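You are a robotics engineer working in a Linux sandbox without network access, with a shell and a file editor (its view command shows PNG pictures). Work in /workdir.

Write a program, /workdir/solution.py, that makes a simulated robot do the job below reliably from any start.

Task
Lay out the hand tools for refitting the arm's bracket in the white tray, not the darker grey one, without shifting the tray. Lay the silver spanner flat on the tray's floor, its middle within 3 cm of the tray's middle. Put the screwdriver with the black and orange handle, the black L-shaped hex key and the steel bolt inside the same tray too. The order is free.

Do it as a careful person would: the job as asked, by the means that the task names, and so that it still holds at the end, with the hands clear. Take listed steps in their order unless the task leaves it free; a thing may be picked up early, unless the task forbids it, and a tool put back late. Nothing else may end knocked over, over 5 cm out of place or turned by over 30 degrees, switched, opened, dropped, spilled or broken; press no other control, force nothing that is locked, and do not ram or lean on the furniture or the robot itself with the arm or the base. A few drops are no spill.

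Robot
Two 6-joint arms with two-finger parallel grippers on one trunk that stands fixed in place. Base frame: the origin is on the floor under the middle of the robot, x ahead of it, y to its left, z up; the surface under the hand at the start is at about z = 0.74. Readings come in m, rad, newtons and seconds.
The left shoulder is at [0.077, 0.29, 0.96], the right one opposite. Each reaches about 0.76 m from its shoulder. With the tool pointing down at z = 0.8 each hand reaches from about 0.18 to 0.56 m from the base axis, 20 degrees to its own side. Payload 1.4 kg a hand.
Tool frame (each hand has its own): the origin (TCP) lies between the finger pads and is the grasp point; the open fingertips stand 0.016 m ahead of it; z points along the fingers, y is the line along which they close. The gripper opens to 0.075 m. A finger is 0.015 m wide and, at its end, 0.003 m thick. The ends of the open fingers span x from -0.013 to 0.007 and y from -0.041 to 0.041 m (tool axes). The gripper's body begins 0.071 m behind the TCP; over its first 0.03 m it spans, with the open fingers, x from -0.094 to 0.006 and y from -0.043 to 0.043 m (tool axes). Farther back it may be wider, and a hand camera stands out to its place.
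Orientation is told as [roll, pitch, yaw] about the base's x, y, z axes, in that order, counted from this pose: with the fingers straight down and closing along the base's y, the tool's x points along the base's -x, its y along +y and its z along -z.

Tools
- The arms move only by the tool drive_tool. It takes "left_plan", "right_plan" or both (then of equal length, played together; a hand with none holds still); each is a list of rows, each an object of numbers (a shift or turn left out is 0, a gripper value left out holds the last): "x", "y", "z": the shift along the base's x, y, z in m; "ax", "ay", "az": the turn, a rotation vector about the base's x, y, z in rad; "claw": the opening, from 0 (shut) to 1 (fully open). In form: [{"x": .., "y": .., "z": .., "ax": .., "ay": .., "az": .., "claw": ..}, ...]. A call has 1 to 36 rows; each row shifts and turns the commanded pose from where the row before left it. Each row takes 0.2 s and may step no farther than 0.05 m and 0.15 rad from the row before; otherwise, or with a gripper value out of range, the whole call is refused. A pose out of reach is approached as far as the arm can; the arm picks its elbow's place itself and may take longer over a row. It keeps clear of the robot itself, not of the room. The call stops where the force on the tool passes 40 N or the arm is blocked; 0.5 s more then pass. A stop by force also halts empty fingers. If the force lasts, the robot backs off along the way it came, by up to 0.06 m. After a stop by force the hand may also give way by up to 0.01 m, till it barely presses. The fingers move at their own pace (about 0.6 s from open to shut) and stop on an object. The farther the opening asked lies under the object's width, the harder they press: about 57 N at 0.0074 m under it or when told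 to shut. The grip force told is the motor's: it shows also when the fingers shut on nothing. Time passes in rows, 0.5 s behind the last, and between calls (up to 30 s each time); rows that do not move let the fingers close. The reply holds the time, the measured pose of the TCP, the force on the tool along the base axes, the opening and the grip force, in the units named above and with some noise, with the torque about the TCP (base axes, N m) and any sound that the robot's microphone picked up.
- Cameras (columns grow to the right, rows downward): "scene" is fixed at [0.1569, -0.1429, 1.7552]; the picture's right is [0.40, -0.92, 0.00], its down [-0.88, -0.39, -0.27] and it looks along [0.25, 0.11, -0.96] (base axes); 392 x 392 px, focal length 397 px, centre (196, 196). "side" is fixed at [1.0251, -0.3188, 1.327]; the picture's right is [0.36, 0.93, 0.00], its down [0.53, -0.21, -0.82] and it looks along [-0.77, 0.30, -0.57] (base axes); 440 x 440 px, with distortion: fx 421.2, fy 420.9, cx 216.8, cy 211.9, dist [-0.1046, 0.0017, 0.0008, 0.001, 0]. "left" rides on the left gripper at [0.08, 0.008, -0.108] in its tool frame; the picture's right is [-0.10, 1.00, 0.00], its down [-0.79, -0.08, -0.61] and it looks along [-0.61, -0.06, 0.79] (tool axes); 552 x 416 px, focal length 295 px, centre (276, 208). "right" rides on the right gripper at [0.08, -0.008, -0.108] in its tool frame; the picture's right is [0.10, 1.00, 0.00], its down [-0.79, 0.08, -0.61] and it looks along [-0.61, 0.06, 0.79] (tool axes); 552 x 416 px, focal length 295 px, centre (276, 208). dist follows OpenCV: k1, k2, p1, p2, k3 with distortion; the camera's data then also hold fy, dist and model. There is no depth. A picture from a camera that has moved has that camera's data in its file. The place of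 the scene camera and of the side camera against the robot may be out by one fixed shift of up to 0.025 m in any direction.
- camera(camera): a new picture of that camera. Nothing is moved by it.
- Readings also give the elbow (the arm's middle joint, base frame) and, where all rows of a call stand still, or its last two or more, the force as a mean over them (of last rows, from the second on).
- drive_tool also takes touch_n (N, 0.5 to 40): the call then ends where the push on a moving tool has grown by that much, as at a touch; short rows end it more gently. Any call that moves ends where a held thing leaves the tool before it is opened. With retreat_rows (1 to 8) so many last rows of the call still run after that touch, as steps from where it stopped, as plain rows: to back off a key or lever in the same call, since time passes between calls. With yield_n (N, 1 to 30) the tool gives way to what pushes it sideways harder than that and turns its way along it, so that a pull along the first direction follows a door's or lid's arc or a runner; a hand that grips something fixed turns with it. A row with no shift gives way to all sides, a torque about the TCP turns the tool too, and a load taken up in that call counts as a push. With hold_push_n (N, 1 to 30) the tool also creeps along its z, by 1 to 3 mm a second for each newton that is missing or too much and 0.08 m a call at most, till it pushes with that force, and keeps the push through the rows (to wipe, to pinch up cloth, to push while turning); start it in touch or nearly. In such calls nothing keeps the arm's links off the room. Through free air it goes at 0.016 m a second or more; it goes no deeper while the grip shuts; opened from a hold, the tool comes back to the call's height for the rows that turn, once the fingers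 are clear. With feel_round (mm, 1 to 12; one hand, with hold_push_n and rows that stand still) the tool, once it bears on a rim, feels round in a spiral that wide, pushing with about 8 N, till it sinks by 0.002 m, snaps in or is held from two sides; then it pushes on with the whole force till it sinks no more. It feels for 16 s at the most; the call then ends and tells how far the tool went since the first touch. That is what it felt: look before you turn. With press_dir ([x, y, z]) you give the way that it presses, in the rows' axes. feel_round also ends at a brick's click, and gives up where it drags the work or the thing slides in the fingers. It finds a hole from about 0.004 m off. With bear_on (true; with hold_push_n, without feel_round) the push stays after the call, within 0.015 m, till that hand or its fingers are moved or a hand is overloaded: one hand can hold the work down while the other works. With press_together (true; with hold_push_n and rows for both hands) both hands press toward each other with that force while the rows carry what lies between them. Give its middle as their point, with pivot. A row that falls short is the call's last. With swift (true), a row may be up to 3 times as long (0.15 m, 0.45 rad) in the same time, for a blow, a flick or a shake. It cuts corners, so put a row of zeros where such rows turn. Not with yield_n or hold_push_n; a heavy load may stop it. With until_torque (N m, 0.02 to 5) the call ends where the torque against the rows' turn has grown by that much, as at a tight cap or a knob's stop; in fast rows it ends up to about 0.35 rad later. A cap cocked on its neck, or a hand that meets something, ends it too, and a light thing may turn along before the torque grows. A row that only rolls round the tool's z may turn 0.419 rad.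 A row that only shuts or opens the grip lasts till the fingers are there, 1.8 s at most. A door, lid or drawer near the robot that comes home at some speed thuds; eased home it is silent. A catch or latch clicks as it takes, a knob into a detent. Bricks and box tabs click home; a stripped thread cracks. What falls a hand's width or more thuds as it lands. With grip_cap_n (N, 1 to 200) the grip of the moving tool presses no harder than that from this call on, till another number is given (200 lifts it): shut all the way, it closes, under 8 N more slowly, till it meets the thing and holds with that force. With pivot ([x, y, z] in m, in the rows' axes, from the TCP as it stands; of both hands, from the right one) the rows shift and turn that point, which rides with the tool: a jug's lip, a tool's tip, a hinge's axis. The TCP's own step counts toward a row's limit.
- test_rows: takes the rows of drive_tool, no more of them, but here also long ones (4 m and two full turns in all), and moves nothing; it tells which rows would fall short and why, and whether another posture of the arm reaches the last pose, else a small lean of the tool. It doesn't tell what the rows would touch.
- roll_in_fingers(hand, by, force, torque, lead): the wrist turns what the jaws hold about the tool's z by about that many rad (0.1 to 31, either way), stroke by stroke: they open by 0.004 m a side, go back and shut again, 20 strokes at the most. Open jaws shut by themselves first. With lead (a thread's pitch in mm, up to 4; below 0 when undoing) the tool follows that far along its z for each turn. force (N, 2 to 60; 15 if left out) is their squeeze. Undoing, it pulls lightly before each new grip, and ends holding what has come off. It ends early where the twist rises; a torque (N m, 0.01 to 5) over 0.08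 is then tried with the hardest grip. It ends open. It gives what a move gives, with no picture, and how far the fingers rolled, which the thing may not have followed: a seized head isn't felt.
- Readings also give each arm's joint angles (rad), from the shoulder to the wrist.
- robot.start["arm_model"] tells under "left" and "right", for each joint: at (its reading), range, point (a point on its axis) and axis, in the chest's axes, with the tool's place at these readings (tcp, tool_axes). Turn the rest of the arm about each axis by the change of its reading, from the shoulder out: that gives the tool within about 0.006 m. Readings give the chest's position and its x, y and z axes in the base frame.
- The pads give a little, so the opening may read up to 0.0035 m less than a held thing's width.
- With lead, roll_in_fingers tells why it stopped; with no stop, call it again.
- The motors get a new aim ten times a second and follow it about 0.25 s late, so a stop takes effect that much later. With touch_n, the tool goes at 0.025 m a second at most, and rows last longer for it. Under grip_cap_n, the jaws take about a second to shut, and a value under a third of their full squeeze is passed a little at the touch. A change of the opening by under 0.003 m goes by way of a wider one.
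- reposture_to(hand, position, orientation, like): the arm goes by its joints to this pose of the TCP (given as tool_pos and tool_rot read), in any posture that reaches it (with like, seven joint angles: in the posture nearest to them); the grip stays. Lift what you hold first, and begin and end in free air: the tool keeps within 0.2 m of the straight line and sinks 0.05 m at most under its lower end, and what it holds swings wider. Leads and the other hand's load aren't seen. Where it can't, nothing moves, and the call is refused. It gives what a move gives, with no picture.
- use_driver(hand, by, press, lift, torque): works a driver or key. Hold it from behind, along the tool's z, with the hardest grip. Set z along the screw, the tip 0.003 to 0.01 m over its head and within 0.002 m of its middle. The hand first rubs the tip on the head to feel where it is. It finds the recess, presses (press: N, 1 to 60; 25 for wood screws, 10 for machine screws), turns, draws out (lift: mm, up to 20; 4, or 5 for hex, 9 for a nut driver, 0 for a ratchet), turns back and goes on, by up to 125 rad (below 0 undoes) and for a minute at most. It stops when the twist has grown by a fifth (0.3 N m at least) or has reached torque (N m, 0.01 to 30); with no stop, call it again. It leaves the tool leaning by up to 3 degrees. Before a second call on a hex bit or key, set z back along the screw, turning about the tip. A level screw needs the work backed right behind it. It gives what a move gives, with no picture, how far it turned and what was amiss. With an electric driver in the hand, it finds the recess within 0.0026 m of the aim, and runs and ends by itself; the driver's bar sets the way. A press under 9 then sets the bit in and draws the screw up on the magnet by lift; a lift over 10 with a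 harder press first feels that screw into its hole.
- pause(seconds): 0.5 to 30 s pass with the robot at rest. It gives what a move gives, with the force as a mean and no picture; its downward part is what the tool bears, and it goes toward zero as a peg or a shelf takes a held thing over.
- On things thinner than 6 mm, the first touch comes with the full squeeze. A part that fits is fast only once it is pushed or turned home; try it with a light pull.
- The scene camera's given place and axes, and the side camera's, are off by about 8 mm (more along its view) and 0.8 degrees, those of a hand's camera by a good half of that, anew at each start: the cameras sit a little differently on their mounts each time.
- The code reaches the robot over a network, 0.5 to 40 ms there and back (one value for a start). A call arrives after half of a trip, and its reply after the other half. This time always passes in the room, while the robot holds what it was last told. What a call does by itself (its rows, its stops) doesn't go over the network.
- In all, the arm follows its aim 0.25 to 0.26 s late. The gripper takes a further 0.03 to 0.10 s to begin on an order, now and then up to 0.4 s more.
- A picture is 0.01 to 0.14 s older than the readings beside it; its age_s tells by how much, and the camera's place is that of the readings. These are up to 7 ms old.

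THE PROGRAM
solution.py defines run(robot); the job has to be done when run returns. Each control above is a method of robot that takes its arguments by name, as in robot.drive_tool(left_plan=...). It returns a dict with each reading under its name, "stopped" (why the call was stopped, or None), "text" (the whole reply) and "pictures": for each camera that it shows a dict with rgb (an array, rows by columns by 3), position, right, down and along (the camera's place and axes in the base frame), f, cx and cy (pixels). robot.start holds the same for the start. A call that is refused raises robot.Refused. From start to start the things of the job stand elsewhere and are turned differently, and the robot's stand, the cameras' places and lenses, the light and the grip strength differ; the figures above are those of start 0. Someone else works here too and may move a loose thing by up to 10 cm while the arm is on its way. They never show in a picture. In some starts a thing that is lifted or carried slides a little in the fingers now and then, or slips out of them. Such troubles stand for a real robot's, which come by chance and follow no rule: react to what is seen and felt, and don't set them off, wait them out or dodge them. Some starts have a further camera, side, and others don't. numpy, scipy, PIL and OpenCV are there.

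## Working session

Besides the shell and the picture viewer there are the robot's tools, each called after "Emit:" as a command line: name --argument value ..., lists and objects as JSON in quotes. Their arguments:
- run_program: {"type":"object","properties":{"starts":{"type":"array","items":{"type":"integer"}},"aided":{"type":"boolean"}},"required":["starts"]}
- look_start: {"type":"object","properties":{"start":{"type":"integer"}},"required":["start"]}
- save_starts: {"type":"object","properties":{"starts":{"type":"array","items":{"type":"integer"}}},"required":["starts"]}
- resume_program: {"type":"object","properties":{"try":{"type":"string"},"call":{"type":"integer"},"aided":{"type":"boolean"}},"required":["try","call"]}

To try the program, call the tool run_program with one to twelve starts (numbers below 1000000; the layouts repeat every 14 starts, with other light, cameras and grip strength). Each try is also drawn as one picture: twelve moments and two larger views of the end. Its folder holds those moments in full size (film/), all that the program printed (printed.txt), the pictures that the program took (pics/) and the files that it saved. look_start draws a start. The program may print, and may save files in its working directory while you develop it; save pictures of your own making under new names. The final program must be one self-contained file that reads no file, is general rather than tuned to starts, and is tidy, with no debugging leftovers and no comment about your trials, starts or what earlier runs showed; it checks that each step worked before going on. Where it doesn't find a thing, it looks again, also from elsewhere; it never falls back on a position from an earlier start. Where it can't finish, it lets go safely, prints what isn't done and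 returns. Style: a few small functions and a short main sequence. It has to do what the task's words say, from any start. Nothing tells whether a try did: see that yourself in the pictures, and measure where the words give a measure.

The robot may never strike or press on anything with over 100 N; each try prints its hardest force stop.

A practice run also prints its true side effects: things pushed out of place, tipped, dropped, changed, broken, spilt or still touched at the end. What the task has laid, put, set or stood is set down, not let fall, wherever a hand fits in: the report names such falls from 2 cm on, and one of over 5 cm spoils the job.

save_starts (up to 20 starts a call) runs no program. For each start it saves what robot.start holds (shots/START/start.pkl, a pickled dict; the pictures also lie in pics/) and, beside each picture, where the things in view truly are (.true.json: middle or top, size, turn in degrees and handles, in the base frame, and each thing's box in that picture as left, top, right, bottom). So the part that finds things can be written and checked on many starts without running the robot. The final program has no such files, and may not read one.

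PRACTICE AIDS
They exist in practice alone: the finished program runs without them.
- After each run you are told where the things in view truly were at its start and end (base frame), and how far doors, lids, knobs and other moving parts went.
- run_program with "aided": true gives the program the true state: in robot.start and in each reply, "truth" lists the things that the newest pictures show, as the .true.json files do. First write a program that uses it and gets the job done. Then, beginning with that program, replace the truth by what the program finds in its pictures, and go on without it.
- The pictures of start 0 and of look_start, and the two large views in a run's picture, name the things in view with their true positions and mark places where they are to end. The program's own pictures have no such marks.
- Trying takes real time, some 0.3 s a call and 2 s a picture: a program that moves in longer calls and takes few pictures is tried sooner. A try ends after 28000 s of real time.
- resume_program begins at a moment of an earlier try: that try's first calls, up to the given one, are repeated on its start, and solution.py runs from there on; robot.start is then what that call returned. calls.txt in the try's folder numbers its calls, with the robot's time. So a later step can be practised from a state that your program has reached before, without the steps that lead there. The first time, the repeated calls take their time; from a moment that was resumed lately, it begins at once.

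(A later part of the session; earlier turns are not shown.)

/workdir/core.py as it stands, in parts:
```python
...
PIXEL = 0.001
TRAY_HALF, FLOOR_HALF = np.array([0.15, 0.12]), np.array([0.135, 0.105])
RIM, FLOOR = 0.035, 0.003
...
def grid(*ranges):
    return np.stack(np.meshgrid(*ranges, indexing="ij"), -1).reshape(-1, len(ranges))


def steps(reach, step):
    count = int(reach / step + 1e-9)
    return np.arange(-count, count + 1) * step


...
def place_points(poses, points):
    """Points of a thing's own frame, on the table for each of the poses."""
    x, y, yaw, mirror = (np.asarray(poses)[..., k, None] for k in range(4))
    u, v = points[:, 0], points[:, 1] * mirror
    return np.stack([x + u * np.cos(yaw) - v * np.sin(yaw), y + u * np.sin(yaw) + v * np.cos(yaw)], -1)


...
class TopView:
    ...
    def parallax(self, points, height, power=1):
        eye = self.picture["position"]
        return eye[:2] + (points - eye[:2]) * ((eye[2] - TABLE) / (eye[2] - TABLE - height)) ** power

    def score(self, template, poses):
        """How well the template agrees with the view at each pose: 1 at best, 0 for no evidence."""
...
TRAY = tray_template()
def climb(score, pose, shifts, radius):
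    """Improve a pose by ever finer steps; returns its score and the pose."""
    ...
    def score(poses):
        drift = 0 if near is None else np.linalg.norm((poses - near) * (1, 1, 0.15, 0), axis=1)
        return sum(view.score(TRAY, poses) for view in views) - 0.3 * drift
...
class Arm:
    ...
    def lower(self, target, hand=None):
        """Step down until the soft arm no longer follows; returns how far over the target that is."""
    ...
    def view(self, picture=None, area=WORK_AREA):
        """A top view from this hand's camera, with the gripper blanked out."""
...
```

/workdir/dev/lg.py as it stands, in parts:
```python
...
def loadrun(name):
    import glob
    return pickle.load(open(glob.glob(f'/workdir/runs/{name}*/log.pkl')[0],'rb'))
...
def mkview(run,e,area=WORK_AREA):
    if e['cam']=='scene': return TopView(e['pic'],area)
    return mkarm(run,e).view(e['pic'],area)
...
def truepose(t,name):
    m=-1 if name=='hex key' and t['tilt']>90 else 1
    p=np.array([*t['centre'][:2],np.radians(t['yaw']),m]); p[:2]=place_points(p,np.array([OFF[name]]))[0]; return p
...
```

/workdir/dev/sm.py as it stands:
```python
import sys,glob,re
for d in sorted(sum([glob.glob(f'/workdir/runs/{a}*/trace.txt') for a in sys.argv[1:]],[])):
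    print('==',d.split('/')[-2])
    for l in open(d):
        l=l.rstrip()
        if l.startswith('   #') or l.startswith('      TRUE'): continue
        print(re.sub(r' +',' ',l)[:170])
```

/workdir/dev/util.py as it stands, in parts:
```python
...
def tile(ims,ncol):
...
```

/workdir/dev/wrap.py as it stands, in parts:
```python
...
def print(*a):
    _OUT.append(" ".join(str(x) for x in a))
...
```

View /workdir/dev/m1.png

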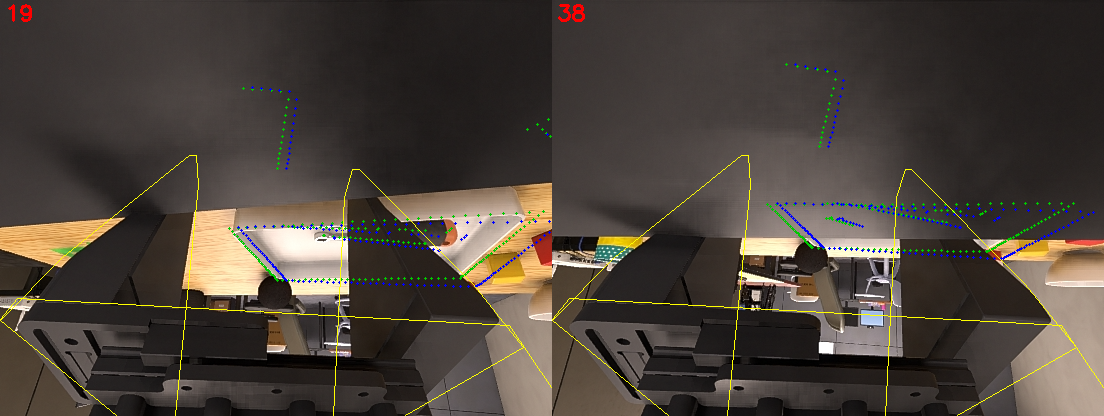

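```bash
cd /workdir
cat > solution.py <<'E'
import numpy as np
from scipy.spatial.transform import Rotation as R
def run(robot):
    p0=np.array(robot.start['right_tool_pos']); R0=R.from_euler('xyz',robot.start['right_tool_rot'])
    first=True
    for y in (0.05,-0.1,-0.25):
      for z in (0.756,0.826):
        out=[]
        for yaw,tilt in ((0,0),(0,0.4),(0.8,0),(1.57,0),(2.4,0),(-0.8,0)):
            lo,hi=0.10,0.36
            Q=R.from_euler('xyz',[0,-tilt,yaw])
            for k in range(6):
                x=(lo+hi)/2
                a=dict(zip(['x','y','z','ax','ay','az'],map(float,np.r_[np.array([0.36,y,0.85])-p0,(Q*R0.inv()).as_rotvec()])))
                b=dict(x=x-0.36,z=z-0.85)
                r=robot.test_rows(right_plan=[a,b])
                if first: print(r['text'][:300]); first=False
                bad='short' in r['text'] and 'no row' not in r['text'].lower() and 'none' not in r['text'].lower()[:40]
                if bad: lo=x; why='body' if 'body' in r['text'] else 'joint'
                else: hi=x
            out.append('%.3f/%.3f %s'%(hi,hi+Q.apply([-0.08,-0.008,0.108])[0],why))
        print(y,z,out)
E
cat > dev/tr.py <<'E'
from lg import *
def scaled(t,s): return [(c,p*s,h,w) for c,p,h,w in t]
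def fit(view,near,template,scales):
    best=None
    for s in scales:
        sc,p=climb(lambda q:view.score(scaled(template,s),q),near,(0.008,0.004,0.002,0.001,0.0005),0.15)
        if best is None or sc>best[0]: best=(sc,p,s)
    sc,p,s=best; e=view.picture['position'][:2]; p=p.copy(); p[:2]=e+(p[:2]-e)/s
    return sc,p,s
def frame(inset,step=0.01):
    half = TRAY_HALF - inset
    return np.vstack([grid(steps(TRAY_HALF[0] - 0.025, step), [-half[1], half[1]]), grid([-half[0], half[0]], steps(TRAY_HALF[1] - 0.025, step))])
T2=[TRAY[0],("pale", np.vstack([frame(0.001), frame(0.003),frame(0.008)]), RIM, 0.35),("not pale", np.vstack([frame(-0.001), frame(-0.003),frame(-0.008), frame(-0.02)]), RIM, 0.45)]
for name in sys.argv[1:]:
    run=loadrun(name)
    for i in (0,1,2,3,4,5,6,7,8):
        e=run['log'][i]; tp=truepose(run['log'][8]['truth']['tray'],'tray'); v=mkview(run,e)
        a=fit(v,tp,T2,[1]); b=fit(v,a[1],T2,np.arange(0.94,1.061,0.01))
        print(name,i,e['cam'],'%.2f'%a[0],(a[1]-tp)[:3]*[1000,1000,57],'| %.2f'%b[0],(b[1]-tp)[:3]*[1000,1000,57],round(b[2],2))
E
cd dev && python3 tr.py 007_start0 007_start4
```

```text
007_start0 0 right 0.57 [-14.    -7.    -0.76] | 0.58 [-16.115  -8.919  -0.38 ] 1.01
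007_start0 1 right 0.69 [-2.   -6.   -0.95] | 0.71 [-2.36  -7.183 -0.38 ] 1.01
007_start0 2 right 0.36 [ 2.   -7.5  -0.19] | 0.38 [19.345  4.499 -0.57 ] 0.94
007_start0 3 right 0.34 [-3.5  -7.   -4.94] | 0.34 [-12.75  -12.139  -2.66 ] 1.03
007_start0 4 left 0.57 [-15.    -2.    -0.38] | 0.60 [-17.086   0.154   0.   ] 1.01
007_start0 5 left 0.73 [-3.   0.5  0. ] | 0.73 [-3.298  0.903  0.   ] 1.01
007_start0 6 left 0.37 [-0.5  4.5 -0. ] | 0.38 [16.588 -6.268 -0.19 ] 0.94
007_start0 7 left 0.32 [-9.5   9.5   3.23] | 0.34 [-20.223  13.207   0.   ] 1.04
007_start0 8 scene 0.82 [-21.   -10.     0.95] | 0.87 [-25.13  -11.484   1.33 ] 1.01
007_start4 0 right 0.40 [-25.    -3.    -0.38] | 0.43 [-6.695 -5.587 -0.19 ] 0.94
007_start4 1 right 0.57 [-14.5   -3.5   -0.38] | 0.60 [-22.995  -0.318  -0.19 ] 1.06
007_start4 2 right 0.38 [-13. -11.   0.] | 0.39 [-13.278 -13.679   0.   ] 1.01
007_start4 3 right 0.34 [-26.5  -12.5    0.57] | 0.35 [-24.803  -9.487  -0.57 ] 0.99
007_start4 4 left 0.26 [-21.5    0.5   -0.76] | 0.28 [-34.451   7.241  -1.33 ] 1.06
007_start4 5 left 0.50 [-10.5    3.     0.38] | 0.57 [-12.168   4.682   0.   ] 1.02
007_start4 6 left 0.25 [-4.   15.    1.33] | 0.26 [6.154 0.652 1.9  ] 0.97
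007_start4 7 left 0.25 [-21.5   13.5    0.19] | 0.25 [-19.828   7.814   0.19 ] 0.99
007_start4 8 scene 0.73 [22.   20.   -1.33] | 0.91 [20.324  9.635 -1.33 ] 1.02
```

Emit:
run_program --starts '[0]' --aided true

```text
start 0: the program ran to its end; ended at 7 s after 216 calls; force stops 0; side effects: none; picture: runs/008_start0/film.png
truly, at the start (base frame, m): spanner middle [0.459, -0.34, 0.744], turned 0.0 degrees; white tray top [0.495, 0.017, 0.743], turned 90.0 degrees; cross screwdriver middle [0.377, 0.291, 0.755], turned -22.0 degrees; white tray middle [0.495, 0.017, 0.757], turned 90.0 degrees; hex key middle [0.268, -0.066, 0.742], turned 162.0 degrees; bolt middle [0.303, 0.147, 0.749], turned 44.0 degrees; red wooden block middle [0.53, 0.27, 0.76], turned -110.0 degrees; yellow wooden block middle [0.63, 0.24, 0.76], turned -76.0 degrees; blue wooden block middle [0.58, 0.35, 0.76], turned -93.0 degrees; green wooden block middle [0.52, 0.45, 0.76], turned -59.0 degrees
truly, at the end (base frame, m): spanner middle [0.459, -0.34, 0.744], turned 0.0 degrees; white tray top [0.495, 0.017, 0.743], turned 90.0 degrees; cross screwdriver middle [0.377, 0.291, 0.755], turned -22.0 degrees; white tray middle [0.495, 0.017, 0.757], turned 90.0 degrees; hex key middle [0.268, -0.066, 0.742], turned 162.0 degrees; bolt middle [0.303, 0.147, 0.749], turned 44.0 degrees; red wooden block middle [0.53, 0.27, 0.76], turned -110.0 degrees; yellow wooden block middle [0.63, 0.24, 0.76], turned -76.0 degrees; blue wooden block middle [0.58, 0.35, 0.76], turned -93.0 degrees; green wooden block middle [0.52, 0.45, 0.76], turned -59.0 degrees
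right hand would fall short: row 1, 2 (row 1: the arm would meet the other arm; short by 0.049 m and 0.0 rad; no clear posture reaches the last pose from here; it does with the tool turned by [0.192, 0.192, 0.0] rad about the base axes)
0.05 0.756 ['0.360/0.280 joint', '0.360/0.244 joint', '0.360/0.310 joint', '0.360/0.368 joint', '0.360/0.424 joint', '0.360/0.299 joint']
0.05 0.826 ['0.360/0.280 joint', '0.360/0.244 joint', '0.360/0.310 joint', '0.360/0.368 joint', '0.360/0.424 joint', '0.360/0.299 joint']
-0.1 0.756 ['0.169/0.089 body', '0.307/0.191 body', '0.214/0.164 body', '0.226/0.234 body', '0.275/0.339 body', '0.214/0.152 body']
-0.1 0.826 ['0.169/0.089 body', '0.185/0.070 body', '0.206/0.156 body', '0.218/0.226 body', '0.234/0.298 body', '0.206/0.144 body']
-0.25 0.756 ['0.202/0.122 body', '0.307/0.191 body', '0.214/0.164 body', '0.226/0.234 body', '0.360/0.424 joint', '0.214/0.152 body']
-0.25 0.826 ['0.218/0.138 body', '0.234/0.118 body', '0.206/0.156 body', '0.218/0.226 body', '0.360/0.424 joint', '0.206/0.144 body']
```

```bash
cd /workdir && cat > solution.py <<'E'
import numpy as np
from scipy.spatial.transform import Rotation as R
def run(robot):
    st=robot.drive_tool(left_plan=[dict(x=-0.004,y=0.03,z=0.003)]*8)
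    p0=np.array(st['right_tool_pos']); R0=R.from_euler('xyz',st['right_tool_rot'])
    texts=set()
    for y in (0.0,-0.12):
      for z in (0.756,0.826):
        out=[]
        for yaw,tilt in ((0,0),(0,0.3),(0.8,0),(1.57,0),(2.4,0),(-0.6,0)):
            Q=R.from_euler('xyz',[0,-tilt,yaw]); s=''
            for x in np.arange(0.17,0.30,0.015):
                a=dict(zip(['x','y','z','ax','ay','az'],map(float,np.r_[np.array([0.36,y,0.85])-p0,(Q*R0.inv()).as_rotvec()])))
                t=robot.test_rows(right_plan=[a,dict(x=float(x-0.36),z=z-0.85)])['text']
                s+='.' if 'would fall short' not in t else 'B' if 'body' in t else 'J'
                if s[-1]=='.': texts.add(t[:80])
            out.append(s)
        print(y,z,*out)
    print(list(texts)[:2])
E
```

```text
(no output)
```

Emit:
run_program --starts '[0]' --aided true

```text
start 0: the program ran to its end; ended at 9 s after 217 calls; force stops 0; side effects: none; picture: runs/009_start0/film.png
truly, at the start (base frame, m): spanner middle [0.459, -0.34, 0.744], turned 0.0 degrees; white tray top [0.495, 0.017, 0.743], turned 90.0 degrees; cross screwdriver middle [0.377, 0.291, 0.755], turned -22.0 degrees; white tray middle [0.495, 0.017, 0.757], turned 90.0 degrees; hex key middle [0.268, -0.066, 0.742], turned 162.0 degrees; bolt middle [0.303, 0.147, 0.749], turned 44.0 degrees; red wooden block middle [0.53, 0.27, 0.76], turned -110.0 degrees; yellow wooden block middle [0.63, 0.24, 0.76], turned -76.0 degrees; blue wooden block middle [0.58, 0.35, 0.76], turned -93.0 degrees; green wooden block middle [0.52, 0.45, 0.76], turned -59.0 degrees
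truly, at the end (base frame, m): spanner middle [0.459, -0.34, 0.744], turned 0.0 degrees; white tray top [0.495, 0.017, 0.743], turned 90.0 degrees; cross screwdriver middle [0.377, 0.291, 0.755], turned -22.0 degrees; white tray middle [0.495, 0.017, 0.757], turned 90.0 degrees; hex key middle [0.268, -0.066, 0.742], turned 162.0 degrees; bolt middle [0.303, 0.147, 0.749], turned 44.0 degrees; green wooden block middle [0.52, 0.45, 0.76], turned -59.0 degrees; red wooden block middle [0.53, 0.27, 0.76], turned -110.0 degrees; blue wooden block middle [0.58, 0.35, 0.76], turned -93.0 degrees; yellow corn tub middle [0.53, 0.57, 0.768], turned -60.0 degrees; yellow wooden block middle [0.63, 0.24, 0.76], turned -76.0 degrees
0.0 0.756 ......... BBBBBBBBB BBB...... BBBB..... BBBBBBB.. BBB......
0.0 0.826 ......... B........ BBB...... BBBB..... BBBB..... BB.......
-0.12 0.756 ......... BBBBBBBBB BBB...... BBBB..... BBBBBBB.. BBB......
-0.12 0.826 ......... B........ BBB...... BBBB..... BBBBB.... BB.......
['every row is in reach']
```

```bash
cd /workdir
cat > dev/tr.py <<'E'
from lg import *
def frame(inset,half,step=0.01):
    half = half - inset
    return np.vstack([grid(steps(TRAY_HALF[0] - 0.035, step), [-half[1], half[1]]), grid([-half[0], half[0]], steps(TRAY_HALF[1] - 0.035, step))])
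def look(v,cue,poses,points,height):
    cell = np.rint((v.parallax(place_points(poses, points), height) - v.corner) / PIXEL).astype(int)
    cell = np.clip(cell, 0, np.array(v.seen.shape) - 1)
    return v.cues[cue][cell[..., 0], cell[..., 1]]
def sc(v,poses,foot):
    t=0
    for insets,w in (((0.001,0.003,0.008),.4),((-0.001,-0.003,-0.008),-.4)):
        t=t+w*np.minimum(look(v,'pale',poses,np.vstack([frame(i,TRAY_HALF) for i in insets]),RIM),look(v,'pale',poses,np.vstack([frame(i,TRAY_HALF-foot) for i in insets]),0.001)).mean(-1)
    return t+v.score(TRAY[:1],poses)
for name in sys.argv[1:]:
    run=loadrun(name)
    for i in (0,1,2,4,5,6,8):
        e=run['log'][i]; tp=truepose(run['log'][8]['truth']['tray'],'tray'); v=mkview(run,e); print(name,i,e['cam'][0],end=' ')
        for foot in (0.006,0.012,0.018):
            a=climb(lambda q:sc(v,q,foot),tp,(0.008,0.004,0.002,0.001,0.0005),0.15)
            print('| %.2f'%a[0],((a[1]-tp)[:3]*[1000,1000,57]).round(1),end=' ')
        print()
E
cd dev && python3 tr.py 007_start0 007_start4; python3 - <<'E'
from lg import *
ims=[]
for name in ('007_start0','007_start4'):
    run=loadrun(name)
    for i in (0,1,5):
        tp=truepose(run['log'][8]['truth']['tray'],'tray'); v=mkview(run,run['log'][i],(tp[:2]-.25,tp[:2]+.3))
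        im=v.rgb[...,::-1].copy(); c=np.array([(-1,-1),(-1,1),(1,1),(1,-1)])
        im[v.cues['pale']>0,0]=255
        for h,z,col in((TRAY_HALF,RIM,(0,0,255)),(TRAY_HALF-.012,0,(0,160,0))):
            cv2.polylines(im,[np.int32((v.parallax(place_points(tp,c*h),z)-v.corner)/PIXEL)[:,::-1].copy()],True,col)
        ims.append(im)
cv2.imwrite('m1.png',tile(ims,3))
E
```

```text
007_start0 0 r | 0.60 [ 0.5 -7.  -0.4] | 0.55 [-5.5 -7.  -0.4] | 0.53 [-12.   -7.   -0.6] 
007_start0 1 r | 0.70 [-0.5 -6.  -0.2] | 0.69 [-2.  -5.5 -1. ] | 0.69 [-2.  -5.5 -1. ] 
007_start0 2 r | 0.33 [ 3.  10.5 -1.1] | 0.34 [ 3.   4.5 -0.8] | 0.35 [ 2.5 -1.5 -0.8] 
007_start0 4 l | 0.56 [-0.5 -2.  -0.6] | 0.52 [-7.  -2.5  0. ] | 0.53 [-14.   -2.5   0. ] 
007_start0 5 l | 0.72 [-2.   0.5  0. ] | 0.72 [-3.   0.5  0. ] | 0.72 [-3.   0.5  0. ] 
007_start0 6 l | 0.37 [-0.5 -9.5 -0.8] | 0.37 [-0.5 -4.  -0. ] | 0.37 [-0.5  2.  -0.4] 
007_start0 8 s | 0.81 [-21.  -10.    1.1] | 0.78 [-21.  -10.    1.1] | 0.78 [-21.  -10.    1.1] 
007_start4 0 r | 0.41 [-2.  -1.   0.2] | 0.41 [-8.5 -2.   0. ] | 0.40 [-14.5  -2.   -0.2] 
007_start4 1 r | 0.60 [-2.  -2.5 -0.2] | 0.54 [-8.5 -3.  -0.4] | 0.55 [-14.5  -3.5  -0.4] 
007_start4 2 r | 0.38 [-3.  -9.  -0.2] | 0.37 [-9.  -9.5 -0.4] | 0.37 [-13. -11.   0.] 
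007_start4 4 l | 0.24 [-3.  -4.  -0.8] | 0.23 [-5.5  1.5 -2.1] | 0.22 [-16.    0.5   0. ] 
007_start4 5 l | 0.53 [-1.5 -1.5  0.2] | 0.47 [-8.   2.5  0. ] | 0.47 [-10.5   3.    0.4] 
007_start4 6 l | 0.24 [  0.  -14.5   0. ] | 0.24 [ -1.  -10.5   1. ] | 0.24 [-2.  -4.   1.3] 
007_start4 8 s | 0.68 [21.5 20.  -1.3] | 0.68 [21.5 20.  -1.3] | 0.68 [21.5 20.  -1.3] 
```

View /workdir/dev/m1.png

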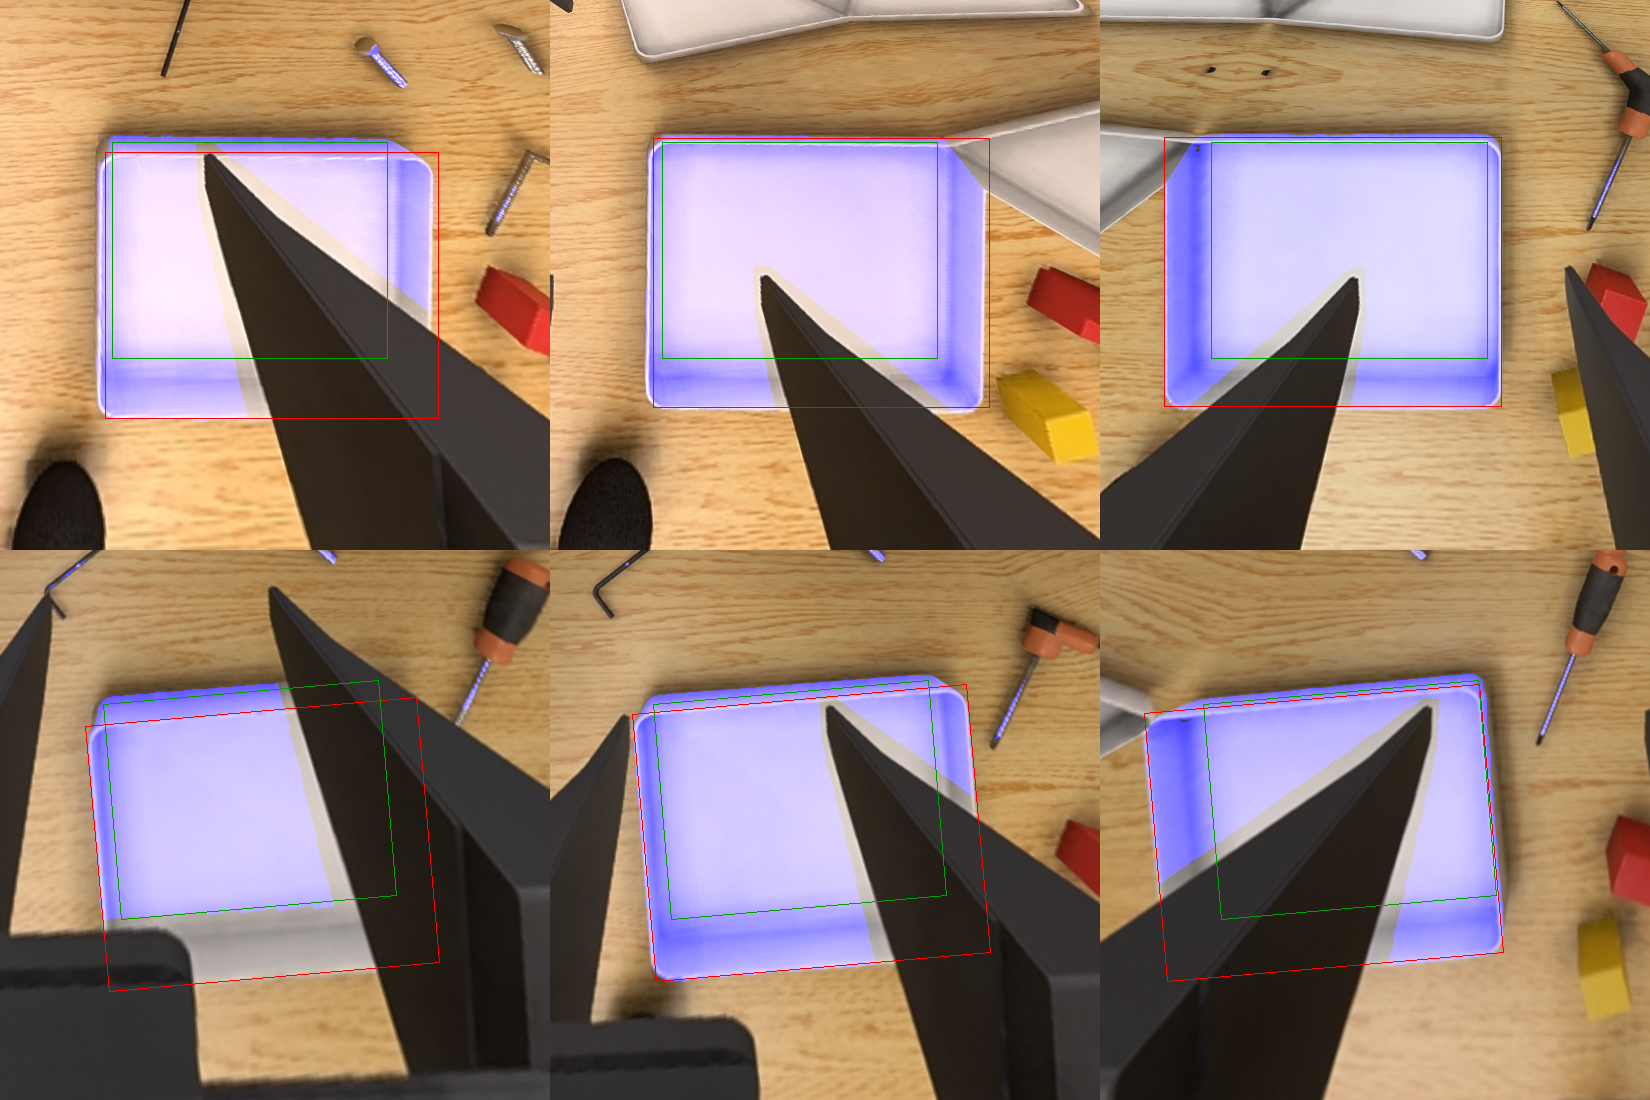

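```bash
cd /workdir && wc -l core.py dev/*.py && ls runs
```

```text
   705 core.py
    60 dev/ba.py
    63 dev/ba2.py
    79 dev/cal.py
   660 dev/core_v1.py
    21 dev/cue.py
    23 dev/lg.py
    17 dev/mod.py
    17 dev/mont.py
    12 dev/o1.py
    17 dev/o2.py
    11 dev/o3.py
    29 dev/pl.py
    16 dev/proj.py
     7 dev/showlog.py
     7 dev/sm.py
    11 dev/t1.py
    20 dev/t2.py
    47 dev/t3.py
    37 dev/t4.py
    38 dev/tips.py
     9 dev/tips2.py
    21 dev/tr.py
    31 dev/util.py
    75 dev/vis.py
    47 dev/wrap.py
  2080 total
002_start0
003_start0
004_start1
004_start4
004_start6
005_start0
006_start0
007_start0
007_start4
008_start0
009_start0
```

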